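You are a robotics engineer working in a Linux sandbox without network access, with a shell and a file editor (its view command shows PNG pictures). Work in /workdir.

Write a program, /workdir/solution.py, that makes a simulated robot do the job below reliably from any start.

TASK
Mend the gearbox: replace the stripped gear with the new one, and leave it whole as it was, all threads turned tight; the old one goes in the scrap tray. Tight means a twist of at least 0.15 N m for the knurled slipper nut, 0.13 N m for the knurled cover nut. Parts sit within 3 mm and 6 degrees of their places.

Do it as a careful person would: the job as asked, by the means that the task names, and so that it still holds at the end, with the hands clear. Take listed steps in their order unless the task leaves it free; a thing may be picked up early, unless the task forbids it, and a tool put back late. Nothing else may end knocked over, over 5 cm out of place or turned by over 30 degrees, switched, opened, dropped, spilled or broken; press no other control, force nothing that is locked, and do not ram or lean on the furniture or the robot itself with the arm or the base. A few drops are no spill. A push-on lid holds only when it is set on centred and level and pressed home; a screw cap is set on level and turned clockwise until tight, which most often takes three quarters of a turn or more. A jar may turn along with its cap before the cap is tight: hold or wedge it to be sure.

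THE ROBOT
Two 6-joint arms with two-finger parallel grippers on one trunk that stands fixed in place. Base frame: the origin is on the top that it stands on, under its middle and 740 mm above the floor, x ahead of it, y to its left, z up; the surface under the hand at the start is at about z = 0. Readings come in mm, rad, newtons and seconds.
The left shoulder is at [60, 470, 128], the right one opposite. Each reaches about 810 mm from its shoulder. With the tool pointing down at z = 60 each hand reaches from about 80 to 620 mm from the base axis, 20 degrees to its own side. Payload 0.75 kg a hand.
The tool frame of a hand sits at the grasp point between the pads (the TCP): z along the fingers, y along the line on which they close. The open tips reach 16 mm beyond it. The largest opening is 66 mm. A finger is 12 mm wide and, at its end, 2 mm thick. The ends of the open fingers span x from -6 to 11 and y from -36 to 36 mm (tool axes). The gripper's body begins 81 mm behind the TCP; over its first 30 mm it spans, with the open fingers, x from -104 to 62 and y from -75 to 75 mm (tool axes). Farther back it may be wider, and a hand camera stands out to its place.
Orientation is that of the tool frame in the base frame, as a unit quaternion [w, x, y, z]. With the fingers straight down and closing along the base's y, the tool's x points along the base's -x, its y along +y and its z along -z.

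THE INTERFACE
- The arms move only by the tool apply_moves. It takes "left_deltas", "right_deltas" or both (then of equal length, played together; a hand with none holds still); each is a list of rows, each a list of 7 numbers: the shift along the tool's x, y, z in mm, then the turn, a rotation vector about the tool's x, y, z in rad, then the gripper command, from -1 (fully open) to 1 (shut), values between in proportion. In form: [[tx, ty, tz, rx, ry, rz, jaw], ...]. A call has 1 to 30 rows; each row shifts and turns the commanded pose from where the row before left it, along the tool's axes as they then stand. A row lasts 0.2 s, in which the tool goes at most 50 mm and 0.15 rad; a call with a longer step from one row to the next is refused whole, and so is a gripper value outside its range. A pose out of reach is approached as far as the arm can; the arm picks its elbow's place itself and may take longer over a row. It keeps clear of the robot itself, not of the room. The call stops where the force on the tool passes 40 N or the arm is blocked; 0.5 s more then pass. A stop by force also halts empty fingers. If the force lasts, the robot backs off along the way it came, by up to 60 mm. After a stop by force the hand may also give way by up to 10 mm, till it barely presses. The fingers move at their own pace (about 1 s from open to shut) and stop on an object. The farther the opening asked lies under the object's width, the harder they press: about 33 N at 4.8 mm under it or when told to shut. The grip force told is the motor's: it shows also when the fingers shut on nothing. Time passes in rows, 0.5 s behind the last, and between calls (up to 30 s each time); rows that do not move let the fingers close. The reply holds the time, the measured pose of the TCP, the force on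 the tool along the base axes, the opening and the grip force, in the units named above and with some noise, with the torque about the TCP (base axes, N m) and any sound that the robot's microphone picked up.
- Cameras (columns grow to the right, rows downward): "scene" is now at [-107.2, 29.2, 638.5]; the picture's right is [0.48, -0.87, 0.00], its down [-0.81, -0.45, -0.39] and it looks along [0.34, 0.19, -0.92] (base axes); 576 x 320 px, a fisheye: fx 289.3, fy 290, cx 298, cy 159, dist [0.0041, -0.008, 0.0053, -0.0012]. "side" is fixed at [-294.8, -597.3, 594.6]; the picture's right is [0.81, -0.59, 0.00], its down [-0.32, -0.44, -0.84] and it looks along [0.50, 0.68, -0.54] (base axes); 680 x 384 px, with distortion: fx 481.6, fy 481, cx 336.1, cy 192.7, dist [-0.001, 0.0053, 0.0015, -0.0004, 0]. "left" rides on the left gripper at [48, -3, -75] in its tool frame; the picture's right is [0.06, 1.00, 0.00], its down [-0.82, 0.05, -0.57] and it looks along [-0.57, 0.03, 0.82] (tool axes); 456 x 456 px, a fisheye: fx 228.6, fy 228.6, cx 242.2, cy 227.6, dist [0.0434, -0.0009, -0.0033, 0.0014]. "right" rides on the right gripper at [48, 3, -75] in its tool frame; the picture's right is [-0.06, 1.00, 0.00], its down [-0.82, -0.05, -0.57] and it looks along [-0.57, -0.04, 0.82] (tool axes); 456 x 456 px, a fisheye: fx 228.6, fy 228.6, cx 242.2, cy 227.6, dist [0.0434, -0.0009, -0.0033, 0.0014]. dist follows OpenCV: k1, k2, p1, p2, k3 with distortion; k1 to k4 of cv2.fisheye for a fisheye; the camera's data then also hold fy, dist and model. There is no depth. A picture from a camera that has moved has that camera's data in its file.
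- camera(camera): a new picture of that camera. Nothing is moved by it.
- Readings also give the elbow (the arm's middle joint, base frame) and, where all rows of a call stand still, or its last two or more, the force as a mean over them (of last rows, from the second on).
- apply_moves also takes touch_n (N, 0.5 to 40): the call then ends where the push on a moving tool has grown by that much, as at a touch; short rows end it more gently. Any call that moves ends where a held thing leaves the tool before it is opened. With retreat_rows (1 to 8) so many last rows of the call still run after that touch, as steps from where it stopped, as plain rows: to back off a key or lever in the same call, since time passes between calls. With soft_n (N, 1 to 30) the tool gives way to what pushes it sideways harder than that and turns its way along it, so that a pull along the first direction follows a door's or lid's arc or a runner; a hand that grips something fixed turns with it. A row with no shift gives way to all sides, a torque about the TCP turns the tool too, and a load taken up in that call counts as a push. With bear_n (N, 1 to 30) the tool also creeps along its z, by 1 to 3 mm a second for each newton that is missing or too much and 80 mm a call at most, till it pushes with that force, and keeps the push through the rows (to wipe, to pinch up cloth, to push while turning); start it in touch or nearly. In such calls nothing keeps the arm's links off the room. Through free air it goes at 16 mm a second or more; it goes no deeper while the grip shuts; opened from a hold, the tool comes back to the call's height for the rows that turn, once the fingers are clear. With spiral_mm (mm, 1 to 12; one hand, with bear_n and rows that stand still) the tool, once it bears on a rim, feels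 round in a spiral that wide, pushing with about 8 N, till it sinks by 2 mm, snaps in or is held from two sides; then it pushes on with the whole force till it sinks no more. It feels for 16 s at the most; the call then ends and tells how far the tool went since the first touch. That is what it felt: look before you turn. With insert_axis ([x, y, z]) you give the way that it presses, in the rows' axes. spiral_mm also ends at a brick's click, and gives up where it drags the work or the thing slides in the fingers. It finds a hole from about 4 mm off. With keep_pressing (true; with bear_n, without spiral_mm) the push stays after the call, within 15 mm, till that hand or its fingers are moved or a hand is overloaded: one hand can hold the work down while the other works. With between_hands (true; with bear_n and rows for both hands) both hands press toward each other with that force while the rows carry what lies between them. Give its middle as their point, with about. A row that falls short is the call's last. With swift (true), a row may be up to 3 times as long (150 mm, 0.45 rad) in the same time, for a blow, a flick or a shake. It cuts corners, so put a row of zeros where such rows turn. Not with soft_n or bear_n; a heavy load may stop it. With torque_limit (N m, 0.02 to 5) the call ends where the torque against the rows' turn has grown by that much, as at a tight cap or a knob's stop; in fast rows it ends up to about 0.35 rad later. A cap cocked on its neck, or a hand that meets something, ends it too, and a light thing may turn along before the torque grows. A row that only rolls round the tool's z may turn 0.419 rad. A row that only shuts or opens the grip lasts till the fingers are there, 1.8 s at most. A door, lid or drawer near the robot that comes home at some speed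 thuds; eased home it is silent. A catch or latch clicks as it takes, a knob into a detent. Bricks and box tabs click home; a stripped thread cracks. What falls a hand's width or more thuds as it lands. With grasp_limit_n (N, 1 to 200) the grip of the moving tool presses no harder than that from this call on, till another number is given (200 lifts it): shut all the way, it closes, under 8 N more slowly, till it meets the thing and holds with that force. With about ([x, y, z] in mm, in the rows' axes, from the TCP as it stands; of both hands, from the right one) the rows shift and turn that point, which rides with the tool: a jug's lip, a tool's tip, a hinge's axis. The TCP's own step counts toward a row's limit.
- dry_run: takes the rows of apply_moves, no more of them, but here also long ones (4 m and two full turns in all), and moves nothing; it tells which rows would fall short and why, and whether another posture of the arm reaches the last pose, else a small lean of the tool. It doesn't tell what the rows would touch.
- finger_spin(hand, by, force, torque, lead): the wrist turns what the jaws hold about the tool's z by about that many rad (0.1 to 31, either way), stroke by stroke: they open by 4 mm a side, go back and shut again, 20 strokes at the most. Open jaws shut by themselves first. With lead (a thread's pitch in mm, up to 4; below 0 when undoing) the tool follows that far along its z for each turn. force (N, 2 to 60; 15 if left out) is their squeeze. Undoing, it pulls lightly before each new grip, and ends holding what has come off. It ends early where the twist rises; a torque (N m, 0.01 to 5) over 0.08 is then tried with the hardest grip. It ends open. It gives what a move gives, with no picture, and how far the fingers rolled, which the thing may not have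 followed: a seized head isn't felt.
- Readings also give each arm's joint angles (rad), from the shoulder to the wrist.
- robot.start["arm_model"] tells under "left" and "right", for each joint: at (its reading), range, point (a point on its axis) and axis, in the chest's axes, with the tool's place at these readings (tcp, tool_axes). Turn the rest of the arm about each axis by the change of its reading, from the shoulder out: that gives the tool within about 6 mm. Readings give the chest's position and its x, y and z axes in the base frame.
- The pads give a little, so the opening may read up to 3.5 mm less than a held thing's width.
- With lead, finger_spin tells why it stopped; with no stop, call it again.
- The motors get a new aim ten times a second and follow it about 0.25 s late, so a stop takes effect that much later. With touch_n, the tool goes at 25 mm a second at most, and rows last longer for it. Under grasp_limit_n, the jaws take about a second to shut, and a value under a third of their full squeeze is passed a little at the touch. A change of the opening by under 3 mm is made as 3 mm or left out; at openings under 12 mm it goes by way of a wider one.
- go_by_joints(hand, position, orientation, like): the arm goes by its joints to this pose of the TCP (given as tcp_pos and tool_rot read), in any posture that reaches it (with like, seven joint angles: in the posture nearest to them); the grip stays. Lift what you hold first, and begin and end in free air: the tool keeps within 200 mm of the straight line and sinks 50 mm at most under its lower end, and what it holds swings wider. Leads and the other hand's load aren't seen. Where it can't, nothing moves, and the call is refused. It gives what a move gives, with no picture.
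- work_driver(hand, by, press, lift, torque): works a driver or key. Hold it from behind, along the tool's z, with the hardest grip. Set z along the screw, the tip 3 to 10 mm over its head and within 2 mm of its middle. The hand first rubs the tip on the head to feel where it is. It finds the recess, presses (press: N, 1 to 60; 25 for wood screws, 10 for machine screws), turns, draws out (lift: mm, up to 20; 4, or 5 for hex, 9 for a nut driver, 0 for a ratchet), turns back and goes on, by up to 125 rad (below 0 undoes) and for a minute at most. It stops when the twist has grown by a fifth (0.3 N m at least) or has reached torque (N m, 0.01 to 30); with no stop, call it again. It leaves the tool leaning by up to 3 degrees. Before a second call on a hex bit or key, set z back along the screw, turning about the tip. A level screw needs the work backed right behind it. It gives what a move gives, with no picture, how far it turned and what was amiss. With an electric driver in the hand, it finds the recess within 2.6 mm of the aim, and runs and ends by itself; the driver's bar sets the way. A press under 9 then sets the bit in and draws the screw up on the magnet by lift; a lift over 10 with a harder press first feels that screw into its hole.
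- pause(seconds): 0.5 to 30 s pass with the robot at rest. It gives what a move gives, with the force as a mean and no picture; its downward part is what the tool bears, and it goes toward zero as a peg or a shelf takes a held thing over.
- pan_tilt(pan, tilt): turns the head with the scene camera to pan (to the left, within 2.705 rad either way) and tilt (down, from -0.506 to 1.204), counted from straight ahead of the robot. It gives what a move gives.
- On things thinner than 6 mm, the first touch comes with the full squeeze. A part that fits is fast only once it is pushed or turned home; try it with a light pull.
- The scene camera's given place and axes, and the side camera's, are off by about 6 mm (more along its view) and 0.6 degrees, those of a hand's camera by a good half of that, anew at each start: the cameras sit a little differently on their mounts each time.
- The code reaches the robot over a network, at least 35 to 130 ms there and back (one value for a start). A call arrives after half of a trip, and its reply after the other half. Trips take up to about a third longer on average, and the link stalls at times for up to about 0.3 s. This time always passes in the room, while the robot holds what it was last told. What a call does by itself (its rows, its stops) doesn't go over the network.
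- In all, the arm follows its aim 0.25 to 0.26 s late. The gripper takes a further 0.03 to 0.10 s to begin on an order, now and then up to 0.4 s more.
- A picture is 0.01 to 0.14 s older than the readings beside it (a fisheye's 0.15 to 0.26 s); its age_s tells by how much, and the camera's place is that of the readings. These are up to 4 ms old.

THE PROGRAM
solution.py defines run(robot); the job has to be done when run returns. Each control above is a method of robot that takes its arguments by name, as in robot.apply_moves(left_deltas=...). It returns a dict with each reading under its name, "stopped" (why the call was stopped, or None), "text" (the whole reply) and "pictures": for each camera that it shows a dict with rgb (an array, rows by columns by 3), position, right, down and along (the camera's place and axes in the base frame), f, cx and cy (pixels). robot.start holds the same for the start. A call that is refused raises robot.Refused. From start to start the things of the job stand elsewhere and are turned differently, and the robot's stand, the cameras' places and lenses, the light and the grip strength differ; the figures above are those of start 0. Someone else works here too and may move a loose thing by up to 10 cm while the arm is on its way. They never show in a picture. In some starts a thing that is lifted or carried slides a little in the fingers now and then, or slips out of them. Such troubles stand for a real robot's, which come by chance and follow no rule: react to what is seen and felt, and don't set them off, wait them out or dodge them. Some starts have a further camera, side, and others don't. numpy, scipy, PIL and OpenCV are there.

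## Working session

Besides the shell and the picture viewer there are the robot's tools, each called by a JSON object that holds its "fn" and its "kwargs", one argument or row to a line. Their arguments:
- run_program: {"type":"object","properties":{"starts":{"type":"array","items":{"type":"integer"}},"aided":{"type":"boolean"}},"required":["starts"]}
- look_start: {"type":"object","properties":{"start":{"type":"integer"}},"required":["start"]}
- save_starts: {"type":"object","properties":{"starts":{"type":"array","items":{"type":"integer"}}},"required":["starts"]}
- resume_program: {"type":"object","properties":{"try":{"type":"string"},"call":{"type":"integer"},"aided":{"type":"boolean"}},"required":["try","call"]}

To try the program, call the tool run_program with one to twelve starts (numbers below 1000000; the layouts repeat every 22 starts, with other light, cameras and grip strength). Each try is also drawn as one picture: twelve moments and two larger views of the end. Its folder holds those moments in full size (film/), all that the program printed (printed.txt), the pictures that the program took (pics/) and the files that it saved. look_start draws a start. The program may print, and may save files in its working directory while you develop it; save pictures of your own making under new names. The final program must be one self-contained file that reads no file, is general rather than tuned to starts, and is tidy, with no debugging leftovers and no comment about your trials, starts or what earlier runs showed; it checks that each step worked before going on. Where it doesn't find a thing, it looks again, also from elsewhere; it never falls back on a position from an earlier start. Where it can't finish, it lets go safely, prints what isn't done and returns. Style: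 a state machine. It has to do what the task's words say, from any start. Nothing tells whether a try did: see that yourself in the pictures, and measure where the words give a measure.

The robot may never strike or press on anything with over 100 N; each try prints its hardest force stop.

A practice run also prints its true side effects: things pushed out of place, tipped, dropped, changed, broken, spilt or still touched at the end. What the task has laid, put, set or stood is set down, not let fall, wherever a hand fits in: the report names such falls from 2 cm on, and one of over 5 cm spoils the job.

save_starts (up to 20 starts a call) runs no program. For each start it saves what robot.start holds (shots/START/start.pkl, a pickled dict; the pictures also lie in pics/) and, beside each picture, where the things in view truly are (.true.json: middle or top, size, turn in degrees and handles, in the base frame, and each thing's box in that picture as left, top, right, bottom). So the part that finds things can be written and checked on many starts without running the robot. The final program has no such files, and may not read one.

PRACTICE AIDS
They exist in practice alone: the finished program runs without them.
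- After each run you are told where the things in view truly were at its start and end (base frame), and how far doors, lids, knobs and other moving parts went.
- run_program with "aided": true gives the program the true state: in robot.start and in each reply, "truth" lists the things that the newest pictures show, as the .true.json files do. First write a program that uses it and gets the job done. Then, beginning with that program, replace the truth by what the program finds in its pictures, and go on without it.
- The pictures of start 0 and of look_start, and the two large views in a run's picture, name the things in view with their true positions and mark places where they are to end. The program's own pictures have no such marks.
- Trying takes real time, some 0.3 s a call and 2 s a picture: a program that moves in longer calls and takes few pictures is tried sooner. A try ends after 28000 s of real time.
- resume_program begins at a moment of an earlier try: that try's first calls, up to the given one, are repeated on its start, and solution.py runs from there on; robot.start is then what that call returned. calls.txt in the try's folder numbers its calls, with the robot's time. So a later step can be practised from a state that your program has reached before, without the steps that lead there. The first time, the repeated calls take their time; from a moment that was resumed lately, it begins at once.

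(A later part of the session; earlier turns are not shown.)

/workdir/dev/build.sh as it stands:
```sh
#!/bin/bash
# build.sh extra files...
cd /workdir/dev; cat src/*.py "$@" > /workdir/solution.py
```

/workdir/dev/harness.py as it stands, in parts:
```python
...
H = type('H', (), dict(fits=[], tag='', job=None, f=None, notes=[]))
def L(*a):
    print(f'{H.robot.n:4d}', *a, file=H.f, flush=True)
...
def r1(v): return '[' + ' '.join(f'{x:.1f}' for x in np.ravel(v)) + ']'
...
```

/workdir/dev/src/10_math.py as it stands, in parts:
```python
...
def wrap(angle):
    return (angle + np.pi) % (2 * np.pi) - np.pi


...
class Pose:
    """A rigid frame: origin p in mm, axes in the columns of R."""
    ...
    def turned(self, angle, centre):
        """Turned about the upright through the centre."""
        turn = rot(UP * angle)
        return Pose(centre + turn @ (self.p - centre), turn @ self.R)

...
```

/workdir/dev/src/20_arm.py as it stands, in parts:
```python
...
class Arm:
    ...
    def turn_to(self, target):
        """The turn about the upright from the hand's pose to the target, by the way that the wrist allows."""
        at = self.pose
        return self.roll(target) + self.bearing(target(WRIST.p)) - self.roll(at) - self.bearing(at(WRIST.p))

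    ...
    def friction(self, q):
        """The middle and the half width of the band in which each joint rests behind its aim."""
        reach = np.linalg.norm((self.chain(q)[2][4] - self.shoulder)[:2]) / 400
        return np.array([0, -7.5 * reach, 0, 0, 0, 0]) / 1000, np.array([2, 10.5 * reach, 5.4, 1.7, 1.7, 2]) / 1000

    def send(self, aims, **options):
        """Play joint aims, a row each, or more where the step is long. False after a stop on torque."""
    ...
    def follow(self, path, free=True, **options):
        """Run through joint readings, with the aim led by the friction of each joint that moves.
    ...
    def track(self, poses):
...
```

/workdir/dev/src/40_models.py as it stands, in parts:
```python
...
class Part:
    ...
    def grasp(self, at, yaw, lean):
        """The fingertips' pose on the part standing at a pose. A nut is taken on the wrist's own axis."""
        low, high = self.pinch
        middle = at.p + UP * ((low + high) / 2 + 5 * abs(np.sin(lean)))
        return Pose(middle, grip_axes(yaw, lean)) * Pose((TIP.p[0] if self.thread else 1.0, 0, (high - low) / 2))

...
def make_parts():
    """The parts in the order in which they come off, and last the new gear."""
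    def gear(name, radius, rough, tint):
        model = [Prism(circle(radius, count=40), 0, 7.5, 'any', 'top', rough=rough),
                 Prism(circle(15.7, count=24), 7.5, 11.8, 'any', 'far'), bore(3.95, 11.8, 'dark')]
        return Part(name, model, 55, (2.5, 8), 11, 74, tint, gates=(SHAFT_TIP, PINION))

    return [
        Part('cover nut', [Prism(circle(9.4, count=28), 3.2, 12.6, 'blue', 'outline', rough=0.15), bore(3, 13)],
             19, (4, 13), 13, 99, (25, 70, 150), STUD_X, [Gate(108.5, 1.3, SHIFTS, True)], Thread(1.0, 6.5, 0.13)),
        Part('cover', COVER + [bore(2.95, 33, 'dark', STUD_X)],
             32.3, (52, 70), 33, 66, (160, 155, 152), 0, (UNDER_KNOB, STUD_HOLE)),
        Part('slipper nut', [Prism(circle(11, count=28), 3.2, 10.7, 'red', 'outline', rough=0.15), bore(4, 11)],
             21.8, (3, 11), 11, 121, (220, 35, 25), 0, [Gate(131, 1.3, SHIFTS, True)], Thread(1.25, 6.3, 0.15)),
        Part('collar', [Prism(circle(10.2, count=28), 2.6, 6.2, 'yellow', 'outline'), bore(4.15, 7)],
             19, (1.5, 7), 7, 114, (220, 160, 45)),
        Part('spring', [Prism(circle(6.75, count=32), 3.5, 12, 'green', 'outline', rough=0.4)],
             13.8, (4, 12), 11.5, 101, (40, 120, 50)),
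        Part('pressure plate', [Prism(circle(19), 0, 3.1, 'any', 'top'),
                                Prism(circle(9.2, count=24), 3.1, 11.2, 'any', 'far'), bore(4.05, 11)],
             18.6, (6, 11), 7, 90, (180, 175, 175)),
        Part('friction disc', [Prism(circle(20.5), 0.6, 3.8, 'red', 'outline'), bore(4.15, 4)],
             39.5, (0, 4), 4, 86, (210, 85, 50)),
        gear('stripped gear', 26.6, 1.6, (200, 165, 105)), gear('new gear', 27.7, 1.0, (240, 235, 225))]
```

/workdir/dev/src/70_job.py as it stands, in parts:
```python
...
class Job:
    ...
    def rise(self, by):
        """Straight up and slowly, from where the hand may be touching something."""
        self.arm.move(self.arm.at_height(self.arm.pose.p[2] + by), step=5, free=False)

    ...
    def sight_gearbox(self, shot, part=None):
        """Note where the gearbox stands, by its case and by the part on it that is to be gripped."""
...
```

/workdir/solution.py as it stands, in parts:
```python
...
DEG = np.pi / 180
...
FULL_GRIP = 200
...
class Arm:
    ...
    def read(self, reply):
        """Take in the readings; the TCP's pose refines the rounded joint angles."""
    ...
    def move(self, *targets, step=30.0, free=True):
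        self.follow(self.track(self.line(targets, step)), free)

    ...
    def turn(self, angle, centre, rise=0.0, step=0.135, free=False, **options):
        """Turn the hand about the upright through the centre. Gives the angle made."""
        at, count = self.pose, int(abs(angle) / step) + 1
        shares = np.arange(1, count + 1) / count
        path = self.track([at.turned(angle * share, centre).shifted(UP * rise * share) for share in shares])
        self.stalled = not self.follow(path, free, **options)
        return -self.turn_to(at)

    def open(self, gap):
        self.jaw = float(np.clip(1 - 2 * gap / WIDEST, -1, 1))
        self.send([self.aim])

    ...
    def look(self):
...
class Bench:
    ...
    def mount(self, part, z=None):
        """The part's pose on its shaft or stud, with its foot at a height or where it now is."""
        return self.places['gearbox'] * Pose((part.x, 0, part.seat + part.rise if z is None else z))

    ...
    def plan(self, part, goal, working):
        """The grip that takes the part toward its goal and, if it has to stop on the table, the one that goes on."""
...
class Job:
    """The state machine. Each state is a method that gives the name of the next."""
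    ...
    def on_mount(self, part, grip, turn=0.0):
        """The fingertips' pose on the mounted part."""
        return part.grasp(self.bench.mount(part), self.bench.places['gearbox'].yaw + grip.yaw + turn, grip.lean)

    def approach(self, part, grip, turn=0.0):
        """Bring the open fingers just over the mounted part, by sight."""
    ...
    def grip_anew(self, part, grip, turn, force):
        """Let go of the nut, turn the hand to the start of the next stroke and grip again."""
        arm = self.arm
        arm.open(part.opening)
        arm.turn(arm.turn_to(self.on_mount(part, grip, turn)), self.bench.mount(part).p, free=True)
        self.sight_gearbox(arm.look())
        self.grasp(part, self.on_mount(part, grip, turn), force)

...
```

View /tmp/s.png

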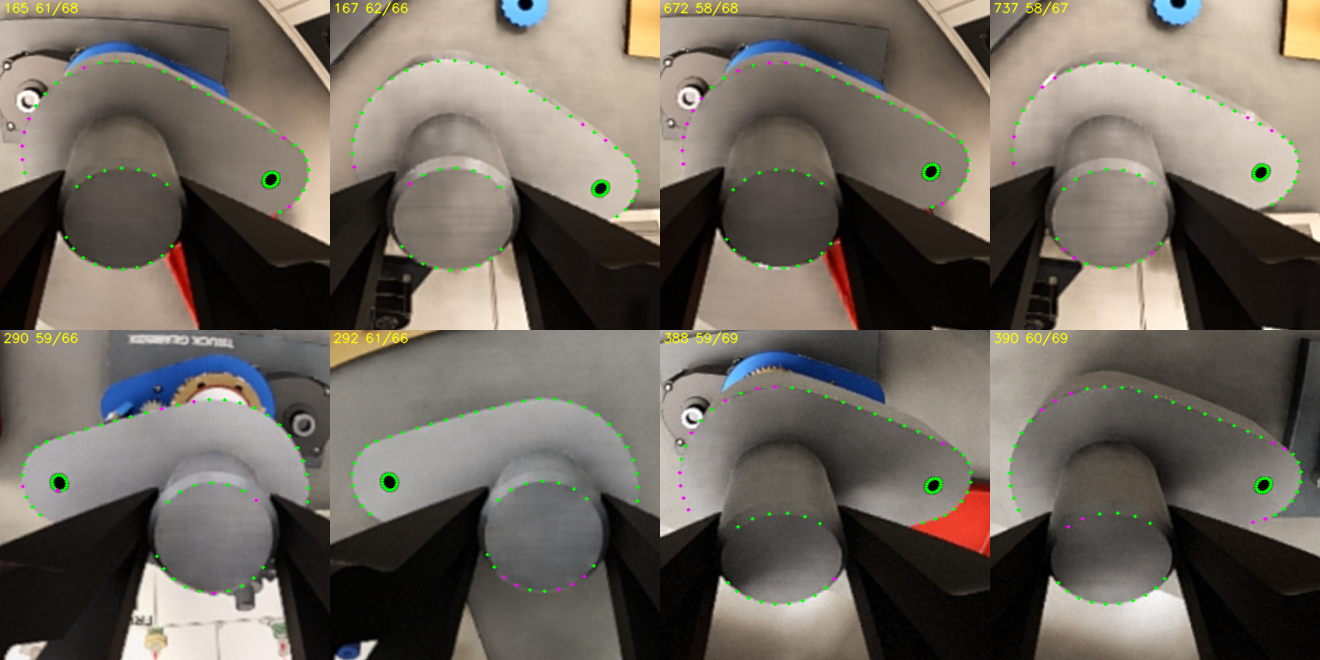

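```bash
cd /workdir/dev; sed -i 's/(220, 35, 25)/(220, 28, 20)/' src/40_models.py; cat > x2.py <<'E'

def _exp(s):
    part = s.part = s.parts[0]; s.goal = 'table'
    grip = part.grip = s.bench.plan(part, 'table', s.arm)[0]; span = min(grip.span, 2.4); a = grip.arm
    yaw = lambda: (a.look(), H.robot.truth['knurled cover nut']['yaw'], H.robot.truth['gearbox case']['yaw'])[1:]
    def steps(n, by):
        out = []
        for _ in range(n):
            m = a.turn(by, s.bench.mount(part).p, 0.04); out.append(f'{a.twist:.2f}')
        return ' '.join(out)
    print('grip', a.side, r1([grip.lean / DEG, grip.span]))
    s.approach(part, grip, -span)
    a.move(s.on_mount(part, grip, -span), step=5); print('free ccw', steps(3, .1), 'cw', steps(3, -.1))
    s.grasp(part, s.on_mount(part, grip, -span)); print('force', a.reply[a.side + '_finger_force'], yaw())
    n = int(min(span, 1.3) / .1); print('undo', steps(n, .1), yaw())
    for i in range(2 if span > 2 else 3):
        s.grip_anew(part, grip, 0, FULL_GRIP); print('do', steps(int(span / (.1 if span < 2 or i == 0 else .3)), -.1), yaw())
    t = []
    for i in range(4): a.read(s.robot.pause(seconds=.5)); t.append(round(a.twist, 2))
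    print('pauses', t)
    if abs(grip.lean) < .06:
        s.grip_anew(part, grip, 0, FULL_GRIP)
        r = s.robot.finger_spin(hand=a.side, by=1.0, torque=0.3, lead=1.0); a.read(r); a.jaw = -1.0
        print([l for l in r['text'].split('\n') if not l.startswith(('left', 'right', 'chest', 'head', 'time'))], yaw())
    raise SystemExit
Job.decide = _exp
E
./build.sh devlib.py harness.py x2.py; python -c "import ast;ast.parse(open('/workdir/solution.py').read())"
```

```text
(no output)
```

{"fn": "run_program", "kwargs": {
  "starts": [13,21,2,4,10,16],
  "aided": true
}}

```text
start 13: the program ran to its end; ended at 232 s after 129 calls; force stops 0; side effects: cover nut is still touched; picture: runs/033_start13/film.png
truly, at the start (base frame, mm): gearbox case middle [427.0, -59.0, 65.0], turned 117.0 degrees; new gear middle [411.0, -364.0, 12.0], turned 95.0 degrees; clutch cover middle [417.0, -39.0, 102.0], turned 117.0 degrees; knurled cover nut middle [401.0, -6.0, 105.0], turned 117.0 degrees; scrap tray top [436.0, 178.0, 4.0], turned 120.0 degrees; leaflet middle [176.0, -67.0, 133.0], turned 94.0 degrees; scrap tray middle [436.0, 178.0, 14.0], turned 120.0 degrees; ribbed board middle [406.0, -316.0, 7.0], turned 95.0 degrees
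truly, at the end (base frame, mm): gearbox case middle [427.0, -59.0, 65.0], turned 117.0 degrees; new gear middle [411.0, -364.0, 12.0], turned 95.0 degrees; clutch cover middle [417.0, -40.0, 102.0], turned 117.0 degrees; knurled cover nut middle [400.0, -7.0, 105.0], turned 104.0 degrees; scrap tray top [436.0, 178.0, 4.0], turned 120.0 degrees; leaflet middle [176.0, -67.0, 133.0], turned 94.0 degrees; scrap tray middle [436.0, 178.0, 14.0], turned 120.0 degrees; ribbed board middle [406.0, -316.0, 7.0], turned 95.0 degrees
grip right [-9.0 1.0]
free ccw -0.00 -0.01 -0.05 cw -0.01 0.02 0.01
force 21.8 (117.0, 117.0)
undo -0.05 -0.08 -0.01 0.00 -0.01 0.01 -0.01 0.02 0.01 -0.03 (172.0, 117.0)
do -0.01 0.02 0.02 0.02 0.02 0.04 0.04 0.05 0.05 0.06 (117.0, 117.0)
do 0.02 0.07 0.10 0.09 0.09 0.13 0.09 0.10 0.07 0.04 (105.0, 117.0)
do 0.06 0.10 -0.01 0.03 0.08 0.10 -0.00 0.04 0.04 -0.05 (104.0, 117.0)
pauses [np.float64(-0.05), np.float64(0.01), np.float64(-0.03), np.float64(-0.02)]
END 129 calls 232 s, cpu 13 []

start 21: the program ran to its end; ended at 243 s after 130 calls; force stops 0; side effects: none; picture: runs/033_start21/film.png
truly, at the start (base frame, mm): gearbox case middle [206.0, 8.0, 65.0], turned -52.0 degrees; new gear middle [174.0, 315.0, 12.0], turned -87.0 degrees; clutch cover middle [219.0, -9.0, 102.0], turned -52.0 degrees; knurled cover nut middle [242.0, -38.0, 105.0], turned -52.0 degrees; scrap tray top [156.0, -211.0, 4.0], turned -112.0 degrees; leaflet middle [431.0, 18.0, 133.0], turned -88.0 degrees; scrap tray middle [156.0, -211.0, 14.0], turned -112.0 degrees; ribbed board middle [177.0, 267.0, 7.0], turned -87.0 degrees
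truly, at the end (base frame, mm): gearbox case middle [205.0, 8.0, 65.0], turned -52.0 degrees; new gear middle [174.0, 315.0, 12.0], turned -87.0 degrees; clutch cover middle [219.0, -10.0, 102.0], turned -53.0 degrees; knurled cover nut middle [241.0, -39.0, 105.0], turned -74.0 degrees; scrap tray top [156.0, -211.0, 4.0], turned -112.0 degrees; leaflet middle [431.0, 18.0, 133.0], turned -88.0 degrees; scrap tray middle [156.0, -211.0, 14.0], turned -112.0 degrees; sensor plug middle [285.0, 535.0, 6.0], turned 90.0 degrees; ribbed board middle [177.0, 267.0, 7.0], turned -87.0 degrees; sensor plug middle [285.0, 577.0, 6.0], turned 90.0 degrees; sensor lead middle [388.0, 556.0, 3.0]; blue phase plug middle [282.0, 621.0, 6.0], turned 90.0 degrees; blue phase lead middle [388.0, 642.0, 3.0]; blue phase plug middle [282.0, 663.0, 6.0], turned 90.0 degrees
grip right [0.0 5.4]
free ccw 0.00 0.02 0.01 cw -0.00 0.03 -0.01
force 32.1 (-52.0, -52.0)
undo -0.07 -0.05 -0.04 -0.05 -0.02 -0.02 -0.04 -0.06 -0.06 -0.03 -0.03 -0.03 -0.01 (18.0, -52.0)
do -0.01 0.03 -0.01 0.01 0.04 0.03 -0.00 0.03 -0.02 0.05 0.04 0.07 0.07 0.07 0.06 0.15 0.21 0.19 0.24 0.14 0.00 0.17 0.16 (-70.0, -52.0)
do 0.12 0.19 0.28 0.22 0.18 0.17 0.06 0.17 (-73.0, -52.0)
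pauses [np.float64(0.16), np.float64(0.13), np.float64(0.1), np.float64(0.16)]
['fingers rolled: 0.995', 'strokes: 1'] (-74.0, -52.0)
END 130 calls 243 s, cpu 12 []

start 2: the program ran to its end; ended at 261 s after 140 calls; force stops 0; side effects: cover nut is still touched; picture: runs/033_start2/film.png
truly, at the start (base frame, mm): gearbox case middle [180.0, 10.0, 65.0], turned -121.0 degrees; new gear middle [158.0, 324.0, 12.0], turned -91.0 degrees; clutch cover middle [168.0, -9.0, 102.0], turned -121.0 degrees; knurled cover nut middle [149.0, -41.0, 105.0], turned -121.0 degrees; scrap tray top [221.0, -237.0, 4.0], turned -112.0 degrees; leaflet middle [418.0, 117.0, 133.0], turned -87.0 degrees; scrap tray middle [221.0, -237.0, 14.0], turned -112.0 degrees; ribbed board middle [157.0, 276.0, 7.0], turned -91.0 degrees
truly, at the end (base frame, mm): gearbox case middle [180.0, 9.0, 65.0], turned -121.0 degrees; new gear middle [158.0, 324.0, 12.0], turned -91.0 degrees; clutch cover middle [168.0, -9.0, 102.0], turned -121.0 degrees; knurled cover nut middle [149.0, -41.0, 105.0], turned -140.0 degrees; scrap tray top [221.0, -237.0, 4.0], turned -112.0 degrees; scrap tray middle [221.0, -237.0, 14.0], turned -112.0 degrees; sensor plug middle [284.0, 535.0, 6.0], turned 90.0 degrees; leaflet middle [418.0, 117.0, 133.0], turned -87.0 degrees; ribbed board middle [157.0, 276.0, 7.0], turned -91.0 degrees; sensor plug middle [284.0, 577.0, 6.0], turned 90.0 degrees; sensor lead middle [388.0, 556.0, 3.0]; blue phase plug middle [282.0, 621.0, 6.0], turned 90.0 degrees; blue phase plug middle [282.0, 663.0, 6.0], turned 90.0 degrees; blue phase lead middle [388.0, 643.0, 3.0]
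grip right [9.0 1.3]
free ccw -0.01 0.01 -0.02 cw 0.03 0.01 -0.05
force 33.0 (-121.0, -121.0)
undo -0.06 -0.09 -0.07 -0.01 -0.00 -0.03 -0.00 -0.01 -0.02 0.02 -0.00 0.00 -0.04 (-53.0, -121.0)
do 0.02 0.03 -0.01 0.02 -0.04 -0.02 -0.03 -0.00 0.02 0.01 -0.02 0.10 0.08 (-125.0, -121.0)
do 0.07 0.06 0.13 0.19 0.22 0.22 0.19 0.15 0.07 0.00 0.13 0.18 0.11 (-138.0, -121.0)
do 0.19 0.13 0.02 -0.03 0.10 0.15 0.17 0.21 0.11 0.13 0.17 0.05 -0.03 (-140.0, -121.0)
pauses [np.float64(-0.07), np.float64(-0.01), np.float64(-0.01), np.float64(-0.02)]
END 140 calls 261 s, cpu 12 []

start 4: the program ran to its end; ended at 235 s after 123 calls; force stops 0; side effects: cover nut is still touched; picture: runs/033_start4/film.png
truly, at the start (base frame, mm): gearbox case middle [183.0, -38.0, 65.0], turned -114.0 degrees; new gear middle [176.0, 324.0, 12.0], turned -95.0 degrees; clutch cover middle [174.0, -58.0, 102.0], turned -114.0 degrees; knurled cover nut middle [159.0, -92.0, 105.0], turned -114.0 degrees; scrap tray top [193.0, -251.0, 4.0], turned -79.0 degrees; sensor lead middle [388.0, 556.0, 3.0]; sensor plug middle [285.0, 535.0, 6.0], turned 90.0 degrees; sensor plug middle [285.0, 577.0, 6.0], turned 90.0 degrees; blue phase lead middle [388.0, 642.0, 3.0]; blue phase plug middle [282.0, 621.0, 6.0], turned 90.0 degrees; blue phase plug middle [282.0, 663.0, 6.0], turned 90.0 degrees; scrap tray middle [193.0, -251.0, 14.0], turned -79.0 degrees; ribbed board middle [172.0, 276.0, 7.0], turned -95.0 degrees; leaflet middle [422.0, 79.0, 133.0], turned -87.0 degrees; motor test rig middle [370.0, 870.0, 27.0], turned -90.0 degrees
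truly, at the end (base frame, mm): gearbox case middle [183.0, -38.0, 65.0], turned -114.0 degrees; new gear middle [176.0, 324.0, 12.0], turned -95.0 degrees; clutch cover middle [175.0, -58.0, 102.0], turned -114.0 degrees; knurled cover nut middle [159.0, -92.0, 105.0], turned -136.0 degrees; scrap tray top [193.0, -251.0, 4.0], turned -79.0 degrees; scrap tray middle [193.0, -251.0, 14.0], turned -79.0 degrees; sensor plug middle [285.0, 535.0, 6.0], turned 90.0 degrees; ribbed board middle [172.0, 276.0, 7.0], turned -95.0 degrees; leaflet middle [422.0, 79.0, 133.0], turned -87.0 degrees; sensor plug middle [285.0, 577.0, 6.0], turned 90.0 degrees; sensor lead middle [388.0, 556.0, 3.0]; blue phase plug middle [282.0, 621.0, 6.0], turned 90.0 degrees; blue phase plug middle [282.0, 663.0, 6.0], turned 90.0 degrees; blue phase lead middle [388.0, 642.0, 3.0]
grip right [6.0 2.4]
free ccw -0.06 -0.04 -0.03 cw -0.05 -0.00 -0.02
force 33.1 (-114.0, -114.0)
undo -0.04 -0.12 -0.06 0.01 -0.03 -0.01 -0.07 -0.00 -0.04 -0.01 -0.03 0.00 0.02 (-47.0, -114.0)
do 0.06 0.07 0.03 0.03 0.02 0.01 0.00 0.02 0.06 -0.01 0.07 0.10 0.19 0.13 0.13 0.18 0.17 0.16 0.15 0.10 0.02 0.01 0.15 (-132.0, -114.0)
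do 0.17 0.19 0.12 0.10 -0.03 0.13 0.15 0.25 (-135.0, -114.0)
pauses [np.float64(0.2), np.float64(0.22), np.float64(0.17), np.float64(0.17)]
END 123 calls 235 s, cpu 12 []

start 10: the program ran to its end; ended at 237 s after 129 calls; force stops 0; side effects: none; picture: runs/033_start10/film.png
truly, at the start (base frame, mm): gearbox case middle [192.0, -12.0, 65.0], turned -61.0 degrees; new gear middle [171.0, 240.0, 12.0], turned -85.0 degrees; clutch cover middle [203.0, -31.0, 102.0], turned -61.0 degrees; knurled cover nut middle [221.0, -64.0, 105.0], turned -61.0 degrees; scrap tray top [216.0, -298.0, 4.0], turned -111.0 degrees; leaflet middle [431.0, -66.0, 133.0], turned -94.0 degrees; ribbed board middle [175.0, 192.0, 7.0], turned -85.0 degrees; scrap tray middle [216.0, -298.0, 14.0], turned -111.0 degrees
truly, at the end (base frame, mm): gearbox case middle [192.0, -13.0, 65.0], turned -61.0 degrees; new gear middle [171.0, 240.0, 12.0], turned -85.0 degrees; clutch cover middle [202.0, -32.0, 102.0], turned -61.0 degrees; knurled cover nut middle [220.0, -64.0, 105.0], turned -79.0 degrees; scrap tray top [216.0, -298.0, 4.0], turned -111.0 degrees; leaflet middle [431.0, -66.0, 133.0], turned -94.0 degrees; scrap tray middle [216.0, -298.0, 14.0], turned -111.0 degrees; sensor plug middle [284.0, 435.0, 6.0], turned 90.0 degrees; sensor plug middle [284.0, 477.0, 6.0], turned 90.0 degrees; ribbed board middle [175.0, 192.0, 7.0], turned -85.0 degrees; sensor lead middle [388.0, 456.0, 3.0]; blue phase plug middle [282.0, 521.0, 6.0], turned 90.0 degrees; blue phase plug middle [282.0, 563.0, 6.0], turned 90.0 degrees; blue phase lead middle [388.0, 543.0, 3.0]; motor test rig middle [370.0, 770.0, 27.0], turned -90.0 degrees
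grip right [0.0 5.4]
free ccw -0.02 -0.04 -0.05 cw 0.05 0.01 0.00
force 27.0 (-61.0, -61.0)
undo -0.07 -0.04 -0.01 -0.05 0.00 -0.02 -0.01 -0.01 -0.04 -0.03 -0.00 -0.03 0.00 (12.0, -61.0)
do 0.06 0.01 -0.03 0.08 0.00 0.03 0.05 0.06 0.07 0.06 0.03 0.02 0.08 0.12 0.11 0.09 0.07 0.06 0.12 0.23 0.21 0.19 0.18 (-75.0, -61.0)
do 0.11 0.09 0.14 0.23 0.25 0.20 0.06 0.11 (-79.0, -61.0)
pauses [np.float64(0.11), np.float64(0.08), np.float64(0.06), np.float64(0.02)]
['fingers rolled: 0.995', 'strokes: 1'] (-79.0, -61.0)
END 129 calls 237 s, cpu 13 []

start 16: the program ran to its end; ended at 253 s after 136 calls; force stops 0; side effects: none; picture: runs/033_start16/film.png
truly, at the start (base frame, mm): gearbox case middle [162.0, 63.0, 65.0], turned -68.0 degrees; new gear middle [179.0, 323.0, 12.0], turned -89.0 degrees; clutch cover middle [170.0, 42.0, 102.0], turned -68.0 degrees; knurled cover nut middle [184.0, 8.0, 105.0], turned -68.0 degrees; scrap tray top [141.0, -206.0, 4.0], turned -103.0 degrees; leaflet middle [423.0, 18.0, 133.0], turned -91.0 degrees; ribbed board middle [180.0, 275.0, 7.0], turned -89.0 degrees; scrap tray middle [141.0, -206.0, 14.0], turned -103.0 degrees; sensor plug middle [285.0, 535.0, 6.0], turned 90.0 degrees
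truly, at the end (base frame, mm): gearbox case middle [162.0, 63.0, 65.0], turned -68.0 degrees; new gear middle [179.0, 323.0, 12.0], turned -89.0 degrees; clutch cover middle [170.0, 43.0, 102.0], turned -68.0 degrees; knurled cover nut middle [184.0, 8.0, 105.0], turned -87.0 degrees; scrap tray top [141.0, -206.0, 4.0], turned -103.0 degrees; leaflet middle [423.0, 18.0, 133.0], turned -91.0 degrees; scrap tray middle [141.0, -206.0, 14.0], turned -103.0 degrees; ribbed board middle [180.0, 275.0, 7.0], turned -89.0 degrees
grip left [0.0 5.4]
free ccw 0.02 0.01 0.02 cw 0.03 0.03 0.04
force 33.3 (-68.0, -68.0)
undo -0.02 -0.00 -0.03 -0.03 -0.01 0.02 0.05 -0.00 -0.03 -0.02 -0.02 -0.02 -0.01 (5.0, -68.0)
do 0.07 0.05 0.01 0.04 0.01 0.03 0.04 0.05 0.01 0.05 0.06 0.05 0.10 0.12 0.16 0.16 0.19 0.19 0.16 0.12 0.07 0.17 0.20 (-84.0, -68.0)
do 0.17 0.17 0.21 0.11 0.08 0.11 0.08 -0.07 (-87.0, -68.0)
pauses [np.float64(-0.08), np.float64(-0.03), np.float64(-0.07), np.float64(-0.08)]
['fingers rolled: 0.995', 'strokes: 1'] (-87.0, -68.0)
END 136 calls 253 s, cpu 12 []
```

```bash
cd /workdir/dev; cat > x2.py <<'E'

def _exp(s):
    part = s.part = s.parts[0]; s.goal = 'table'
    grip = part.grip = s.bench.plan(part, 'table', s.arm)[0]; span = min(grip.span, 2.0); a = grip.arm
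    def yaw():
        a.look(); T = H.robot.truth; return round(wrap((T['gearbox case']['yaw'] - T['knurled cover nut']['yaw']) * DEG) / DEG)
    c = lambda: s.bench.mount(part).p
    def regrip(turn, dx=0, dz=0):
        a.open(part.opening); a.turn(a.turn_to(s.on_mount(part, grip, turn)), c(), .38, free=True); s.sight_gearbox(a.look(), part)
        s.grasp(part, s.on_mount(part, grip, turn) * Pose((dx, 0, dz)))
    def loosen():
        regrip(-.6); a.turn(.6, c(), .1)
    s.approach(part, grip); s.grasp(part, s.on_mount(part, grip)); at = a.pose
    L('EXP force', a.reply[a.side + '_finger_force'], yaw())
    for i in range(1, 25):
        q = a.track([at.turned(-.04 * i, c())])[0]; sag = a.friction(q)[0]
        a.send([q + sag]); t = [a.twist]; d = a.aim[5] - a.q[5]
        for k in range(2): a.read(s.robot.pause(seconds=.5)); t.append(a.twist)
        L('EXP', i, 'tw', np.round(t, 2), 'defl %.3f %.3f' % (d, a.aim[5] - a.q[5]), 'gap', a.gap, a.reply[a.side + '_finger_force'], 'yaw', yaw(), a.reply[a.side + '_force'])
    for name, step, dx, dz in (('slow', .06, 0, 0), ('mid', .135, 0, 0), ('fast', .42, 0, 0), ('x+4', .135, 4, 0), ('x-4', .135, -4, 0), ('deep', .135, 0, 3), ('high', .135, 0, -4)):
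        loosen(); out = [yaw()]
        for k in range(3):
            regrip(0, dx, dz); at = a.pose; n = int(span / step) + 1
            a.follow(a.track([at.turned(-span * (i + 1) / n, c()) for i in range(n)]), False, swift=step > .135); out.append(yaw())
        L('EXP', name, out, H.robot.truth['gearbox case']['yaw']); print(name, out)
    a.open(30); s.rise(30)
    raise SystemExit
Job.decide = _exp
E
./build.sh devlib.py harness.py x2.py
```

```text
(no output)
```

{"fn": "run_program", "kwargs": {
  "starts": [13,21,10],
  "aided": true
}}

```text
start 13: the program ran to its end; ended at 1539 s after 1272 calls; force stops 0; side effects: none; picture: runs/034_start13/film.png
truly, at the start (base frame, mm): gearbox case middle [427.0, -59.0, 65.0], turned 117.0 degrees; new gear middle [411.0, -364.0, 12.0], turned 95.0 degrees; clutch cover middle [417.0, -39.0, 102.0], turned 117.0 degrees; knurled cover nut middle [401.0, -6.0, 105.0], turned 117.0 degrees; scrap tray top [436.0, 178.0, 4.0], turned 120.0 degrees; leaflet middle [176.0, -67.0, 133.0], turned 94.0 degrees; scrap tray middle [436.0, 178.0, 14.0], turned 120.0 degrees; ribbed board middle [406.0, -316.0, 7.0], turned 95.0 degrees
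truly, at the end (base frame, mm): gearbox case middle [444.0, -54.0, 65.0], turned 102.0 degrees; new gear middle [411.0, -364.0, 12.0], turned 95.0 degrees; clutch cover middle [440.0, -33.0, 102.0], turned 102.0 degrees; knurled cover nut middle [432.0, 3.0, 105.0], turned 67.0 degrees; scrap tray top [436.0, 178.0, 4.0], turned 120.0 degrees; ribbed board middle [406.0, -316.0, 7.0], turned 95.0 degrees; sensor plug middle [265.0, -585.0, 6.0], turned -90.0 degrees; sensor plug middle [265.0, -627.0, 6.0], turned -90.0 degrees; scrap tray middle [436.0, 178.0, 14.0], turned 120.0 degrees; sensor lead middle [161.0, -606.0, 3.0]; blue phase plug middle [268.0, -671.0, 6.0], turned -90.0 degrees; leaflet middle [176.0, -67.0, 133.0], turned 94.0 degrees; blue phase plug middle [268.0, -713.0, 6.0], turned -90.0 degrees; blue phase lead middle [162.0, -692.0, 3.0]
slow [-7, 13, 14, 15]
mid [-6, 11, 12, 13]
fast [-7, 12, 12, 13]
decide (cover nut): stopped in row 7 (right hand): the held thing left the tool; the commanded pose is now the measured one
slow [13, 14, 15, 16]
mid [14, 14, 15, 15]
fast [15, 15, 15, 16]
decide (cover nut): stopped in row 8 (right hand): the held thing left the tool; the commanded pose is now the measured one
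slow [16, 17, 18, 19]
mid [18, 19, 19, 20]
fast [19, 19, 19, 20]
decide (cover nut): stopped in row 8 (left hand): the held thing left the tool; the commanded pose is now the measured one
slow [22, 23, 23, 24]
mid [23, 24, 24, 24]
fast [24, 24, 24, 24]
decide (cover nut): stopped in row 10 (left hand): the held thing left the tool; the commanded pose is now the measured one
slow [25, 26, 26, 27]
mid [26, 27, 27, 35]
fast [34, 34, 34, 34]
decide (cover nut): stopped in row 10 (left hand): the held thing left the tool; the commanded pose is now the measured one
Not done: the stripped gear is not in the scrap tray.
Not done: the new gear is not in place.
END 1272 calls 1539 s, cpu 30 []

start 21: the program ran to its end; ended at 913 s after 787 calls; force stops 0; side effects: none; picture: runs/034_start21/film.png
truly, at the start (base frame, mm): gearbox case middle [206.0, 8.0, 65.0], turned -52.0 degrees; new gear middle [174.0, 315.0, 12.0], turned -87.0 degrees; clutch cover middle [219.0, -9.0, 102.0], turned -52.0 degrees; knurled cover nut middle [242.0, -38.0, 105.0], turned -52.0 degrees; scrap tray top [156.0, -211.0, 4.0], turned -112.0 degrees; leaflet middle [431.0, 18.0, 133.0], turned -88.0 degrees; scrap tray middle [156.0, -211.0, 14.0], turned -112.0 degrees; ribbed board middle [177.0, 267.0, 7.0], turned -87.0 degrees
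truly, at the end (base frame, mm): gearbox case middle [218.0, -1.0, 65.0], turned -52.0 degrees; new gear middle [174.0, 315.0, 12.0], turned -87.0 degrees; clutch cover middle [232.0, -18.0, 102.0], turned -52.0 degrees; knurled cover nut middle [255.0, -47.0, 105.0], turned -91.0 degrees; scrap tray top [156.0, -211.0, 4.0], turned -112.0 degrees; sensor plug middle [285.0, 535.0, 6.0], turned 90.0 degrees; ribbed board middle [177.0, 267.0, 7.0], turned -87.0 degrees; sensor plug middle [285.0, 577.0, 6.0], turned 90.0 degrees; sensor lead middle [388.0, 556.0, 3.0]; scrap tray middle [156.0, -211.0, 14.0], turned -112.0 degrees; blue phase plug middle [282.0, 621.0, 6.0], turned 90.0 degrees; blue phase lead middle [388.0, 642.0, 3.0]; blue phase plug middle [282.0, 663.0, 6.0], turned 90.0 degrees; leaflet middle [431.0, 18.0, 133.0], turned -88.0 degrees
decide (cover nut): stopped in row 21 (right hand): the held thing left the tool; the commanded pose is now the measured one
decide (cover nut): stopped in row 30 (right hand): the held thing left the tool; the commanded pose is now the measured one
slow [30, 32, 33, 32]
decide (cover nut): stopped in row 16 (right hand): the held thing left the tool; the commanded pose is now the measured one
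decide (cover nut): stopped in row 4 (right hand): the held thing left the tool; the commanded pose is now the measured one
decide (cover nut): stopped in row 5 (right hand): the held thing left the tool; the commanded pose is now the measured one
Not done: the stripped gear is not in the scrap tray.
Not done: the new gear is not in place.
END 787 calls 913 s, cpu 20 []

start 10: the program ran to its end; ended at 832 s after 760 calls; force stops 0; side effects: none; picture: runs/034_start10/film.png
truly, at the start (base frame, mm): gearbox case middle [192.0, -12.0, 65.0], turned -61.0 degrees; new gear middle [171.0, 240.0, 12.0], turned -85.0 degrees; clutch cover middle [203.0, -31.0, 102.0], turned -61.0 degrees; knurled cover nut middle [221.0, -64.0, 105.0], turned -61.0 degrees; scrap tray top [216.0, -298.0, 4.0], turned -111.0 degrees; leaflet middle [431.0, -66.0, 133.0], turned -94.0 degrees; ribbed board middle [175.0, 192.0, 7.0], turned -85.0 degrees; scrap tray middle [216.0, -298.0, 14.0], turned -111.0 degrees
truly, at the end (base frame, mm): gearbox case middle [193.0, -21.0, 65.0], turned -65.0 degrees; new gear middle [171.0, 240.0, 12.0], turned -85.0 degrees; clutch cover middle [202.0, -41.0, 102.0], turned -65.0 degrees; knurled cover nut middle [218.0, -75.0, 105.0], turned -100.0 degrees; scrap tray top [216.0, -298.0, 4.0], turned -111.0 degrees; sensor plug middle [284.0, 435.0, 6.0], turned 90.0 degrees; sensor plug middle [284.0, 477.0, 6.0], turned 90.0 degrees; scrap tray middle [216.0, -298.0, 14.0], turned -111.0 degrees; sensor lead middle [388.0, 456.0, 3.0]; blue phase plug middle [282.0, 521.0, 6.0], turned 90.0 degrees; blue phase plug middle [282.0, 563.0, 6.0], turned 90.0 degrees; blue phase lead middle [388.0, 543.0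, 3.0]; ribbed board middle [175.0, 192.0, 7.0], turned -85.0 degrees; leaflet middle [431.0, -66.0, 133.0], turned -94.0 degrees; motor test rig middle [370.0, 770.0, 27.0], turned -90.0 degrees
slow [18, 19, 20, 22]
mid [22, 22, 23, 23]
fast [22, 22, 23, 23]
decide (cover nut): stopped in row 9 (right hand): the held thing left the tool; the commanded pose is now the measured one
decide (cover nut): stopped in row 18 (right hand): the held thing left the tool; the commanded pose is now the measured one
decide (cover nut): stopped in row 20 (right hand): the held thing left the tool; the commanded pose is now the measured one
decide (cover nut): stopped in row 8 (right hand): the held thing left the tool; the commanded pose is now the measured one
decide (cover nut): stopped in row 1 (right hand): the held thing left the tool; the commanded pose is now the measured one
Not done: the stripped gear is not in the scrap tray.
Not done: the new gear is not in place.
END 760 calls 832 s, cpu 20 []
```

```bash
cd /workdir/runs; for s in 21 13 10; do grep EXP 034_start$s/log.txt | cut -c10-110 | head -25; done
```

```text
force 31.7 0
1 tw [0.14 0.11 0.11] defl 0.020 0.014 gap 18.8 32.1 yaw 1 [-1.3, -3.0, 0.7]
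2 tw [0.11 0.1  0.07] defl 0.020 0.012 gap 18.8 31.5 yaw 4 [-0.4, -2.5, 0.2]
3 tw [0.17 0.13 0.1 ] defl 0.024 0.012 gap 18.8 32.1 yaw 6 [-1.7, -3.3, 0.1]
4 tw [0.23 0.13 0.1 ] defl 0.028 0.015 gap 18.8 32.2 yaw 8 [3.3, 6.0, 1.8]
5 tw [0.19 0.15 0.14] defl 0.024 0.014 gap 18.8 31.7 yaw 8 [-0.4, -2.8, -0.3]
6 tw [0.19 0.15 0.16] defl 0.026 0.017 gap 18.8 32.6 yaw 9 [1.8, 5.8, 1.1]
7 tw [0.18 0.1  0.09] defl 0.022 0.014 gap 18.8 32.1 yaw 9 [-1.5, -3.0, -0.3]
8 tw [0.18 0.13 0.11] defl 0.022 0.014 gap 18.8 32.1 yaw 10 [3.4, 9.2, 2.7]
9 tw [0.1  0.06 0.08] defl 0.015 0.010 gap 18.8 32.1 yaw 10 [-1.4, -3.0, 0.6]
10 tw [0.12 0.08 0.01] defl 0.020 0.011 gap 18.4 32.1 yaw 10 [-1.4, -4.1, -0.7]
11 tw [0.12 0.07 0.05] defl 0.020 0.013 gap 18.4 31.9 yaw 10 [2.5, 4.6, 1.7]
12 tw [0.2  0.09 0.05] defl 0.025 0.016 gap 18.4 31.5 yaw 10 [-3.1, -5.1, -0.3]
13 tw [0.16 0.15 0.14] defl 0.028 0.020 gap 18.4 31.9 yaw 11 [3.2, 7.2, 3.0]
14 tw [0.27 0.15 0.15] defl 0.030 0.018 gap 18.4 32.4 yaw 11 [1.7, 3.1, 0.8]
15 tw [0.27 0.19 0.13] defl 0.035 0.023 gap 18.4 32.0 yaw 12 [-2.5, -4.2, 0.3]
16 tw [0.32 0.2  0.16] defl 0.034 0.019 gap 18.4 32.1 yaw 14 [1.4, 1.2, -0.3]
17 tw [0.32 0.21 0.17] defl 0.033 0.019 gap 18.4 31.8 yaw 15 [-0.7, 0.5, -0.4]
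18 tw [0.28 0.25 0.18] defl 0.033 0.016 gap 18.4 32.2 yaw 16 [1.2, 2.8, 0.4]
19 tw [0.27 0.24 0.14] defl 0.038 0.026 gap 18.4 32.4 yaw 17 [0.5, 1.3, -0.6]
20 tw [0.27 0.25 0.19] defl 0.038 0.026 gap 18.8 32.3 yaw 18 [-0.5, 0.9, 0.3]
21 tw [0.27 0.23 0.19] defl 0.029 0.019 gap 18.8 31.6 yaw 19 [1.0, 1.6, 0.2]
22 tw [0.22 0.22 0.2 ] defl 0.031 0.020 gap 18.8 32.0 yaw 19 [-1.2, -2.6, -0.1]
23 tw [0.25 0.22 0.16] defl 0.031 0.022 gap 18.8 31.8 yaw 20 [0.9, 2.7, 0.5]
24 tw [0.23 0.14 0.14] defl 0.030 0.023 gap 18.8 31.4 yaw 20 [0.4, 3.4, -0.3]
force 21.9 0
1 tw [0.11 0.11 0.04] defl 0.017 0.012 gap 18.8 22.0 yaw 0 [3.4, 4.3, 0.9]
2 tw [0.14 0.05 0.07] defl 0.016 0.010 gap 18.8 22.2 yaw 1 [-1.2, -0.6, 0.0]
3 tw [ 0.   -0.01 -0.04] defl 0.005 -0.004 gap 18.6 21.9 yaw 1 [8.2, 11.7, 3.8]
4 tw [0.08 0.04 0.03] defl 0.012 0.006 gap 18.6 22.1 yaw 1 [2.9, 4.1, 0.9]
5 tw [0.14 0.12 0.04] defl 0.017 0.010 gap 18.6 21.7 yaw 1 [7.6, 10.2, 4.0]
6 tw [0.15 0.09 0.07] defl 0.016 0.009 gap 18.6 21.9 yaw 3 [6.9, 9.0, 2.2]
7 tw [0.17 0.11 0.05] defl 0.020 0.013 gap 18.6 21.9 yaw 4 [6.5, 7.7, 1.7]
8 tw [0.21 0.12 0.05] defl 0.017 0.007 gap 18.6 21.8 yaw 6 [6.4, 8.4, 1.8]
9 tw [0.2  0.13 0.11] defl 0.021 0.008 gap 18.6 21.0 yaw 6 [4.3, 3.4, -0.8]
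10 tw [0.2  0.15 0.1 ] defl 0.024 0.012 gap 18.6 21.2 yaw 8 [6.1, 7.1, 1.0]
11 tw [0.2  0.15 0.17] defl 0.023 0.009 gap 18.6 21.7 yaw 10 [4.4, 5.8, 0.0]
12 tw [0.18 0.1  0.08] defl 0.023 0.012 gap 18.6 22.1 yaw 10 [4.3, 6.4, 0.9]
13 tw [0.21 0.18 0.14] defl 0.018 0.008 gap 18.8 21.7 yaw 11 [2.9, 3.5, -0.2]
14 tw [0.2  0.14 0.16] defl 0.026 0.014 gap 18.8 21.8 yaw 12 [4.1, 5.8, -0.3]
15 tw [0.2  0.14 0.1 ] defl 0.018 0.011 gap 18.8 22.2 yaw 12 [1.7, 2.0, 0.1]
16 tw [0.15 0.1  0.11] defl 0.019 0.012 gap 19.1 21.9 yaw 12 [4.1, 5.7, -0.1]
17 tw [0.12 0.1  0.07] defl 0.020 0.010 gap 19.1 21.9 yaw 13 [2.8, 3.8, -0.2]
18 tw [0.09 0.08 0.1 ] defl 0.012 0.011 gap 19.1 22.4 yaw 13 [1.5, 1.9, -0.3]
19 tw [0.11 0.11 0.07] defl 0.009 0.006 gap 18.8 22.0 yaw 13 [-2.5, -4.1, -0.2]
20 tw [0.11 0.04 0.05] defl 0.013 0.006 gap 18.8 22.3 yaw 13 [0.8, 0.6, 1.3]
21 tw [ 0.05  0.03 -0.02] defl 0.009 0.002 gap 18.6 22.3 yaw 13 [-7.4, -12.5, -1.8]
22 tw [ 0.06 -0.01 -0.03] defl 0.002 -0.003 gap 18.6 22.0 yaw 13 [-7.6, -11.1, -0.9]
23 tw [0.13 0.09 0.05] defl 0.012 0.008 gap 18.6 21.9 yaw 13 [-7.5, -11.2, -0.6]
24 tw [0.12 0.12 0.06] defl 0.021 0.016 gap 18.6 22.1 yaw 13 [-7.6, -13.1, -1.6]
force 26.7 0
1 tw [0.12 0.07 0.07] defl 0.019 0.010 gap 18.5 26.5 yaw 1 [0.0, 0.1, 0.0]
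2 tw [0.08 0.11 0.03] defl 0.017 0.009 gap 18.5 26.8 yaw 3 [-0.2, -0.3, 0.7]
3 tw [0.25 0.1  0.1 ] defl 0.026 0.009 gap 18.5 27.1 yaw 5 [0.2, -0.2, 0.9]
4 tw [0.14 0.14 0.1 ] defl 0.026 0.015 gap 18.7 27.0 yaw 6 [-0.7, -0.3, 0.8]
5 tw [0.26 0.17 0.12] defl 0.031 0.020 gap 18.7 26.8 yaw 8 [-0.4, -3.7, 0.2]
6 tw [0.25 0.09 0.1 ] defl 0.027 0.015 gap 18.7 27.2 yaw 9 [0.7, 1.5, 1.0]
7 tw [0.28 0.22 0.17] defl 0.034 0.023 gap 18.7 26.8 yaw 11 [-0.8, -3.2, -0.1]
8 tw [0.26 0.14 0.16] defl 0.030 0.016 gap 18.7 27.1 yaw 12 [-0.3, -0.3, 0.8]
9 tw [0.26 0.2  0.19] defl 0.039 0.025 gap 18.7 27.6 yaw 13 [-1.1, -4.7, 0.4]
10 tw [0.23 0.16 0.12] defl 0.025 0.014 gap 18.7 26.8 yaw 14 [-0.6, -1.6, 1.0]
11 tw [0.26 0.2  0.21] defl 0.033 0.023 gap 18.7 27.0 yaw 15 [0.6, -1.7, -0.1]
12 tw [0.25 0.23 0.17] defl 0.030 0.022 gap 19.0 26.9 yaw 15 [-0.5, -1.5, -0.6]
13 tw [0.21 0.19 0.16] defl 0.028 0.024 gap 19.0 27.1 yaw 16 [-0.4, -2.3, 0.2]
14 tw [0.15 0.09 0.12] defl 0.019 0.013 gap 19.0 27.3 yaw 16 [0.6, 1.9, 0.4]
15 tw [0.19 0.15 0.13] defl 0.023 0.018 gap 19.0 26.8 yaw 16 [-0.6, -1.7, -0.3]
16 tw [0.19 0.14 0.09] defl 0.023 0.017 gap 19.0 27.6 yaw 16 [-2.2, -6.1, 0.8]
17 tw [0.09 0.07 0.08] defl 0.014 0.011 gap 18.7 26.9 yaw 16 [0.0, -3.0, -0.2]
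18 tw [0.17 0.06 0.05] defl 0.020 0.014 gap 18.7 27.0 yaw 16 [-1.5, -5.6, -0.1]
19 tw [0.06 0.02 0.01] defl 0.010 0.002 gap 18.5 27.1 yaw 16 [1.1, 3.4, 3.2]
20 tw [0.12 0.12 0.11] defl 0.023 0.017 gap 18.5 26.8 yaw 17 [-1.4, -3.6, 0.7]
21 tw [0.21 0.18 0.15] defl 0.026 0.022 gap 18.5 27.0 yaw 17 [0.4, -0.1, -1.1]
22 tw [0.15 0.18 0.16] defl 0.026 0.022 gap 18.5 27.6 yaw 17 [-0.1, 0.2, 0.4]
23 tw [0.22 0.22 0.18] defl 0.036 0.027 gap 18.5 27.0 yaw 17 [0.7, 0.0, -0.3]
24 tw [0.24 0.22 0.17] defl 0.030 0.020 gap 18.5 26.9 yaw 18 [1.7, 1.3, -0.3]
```

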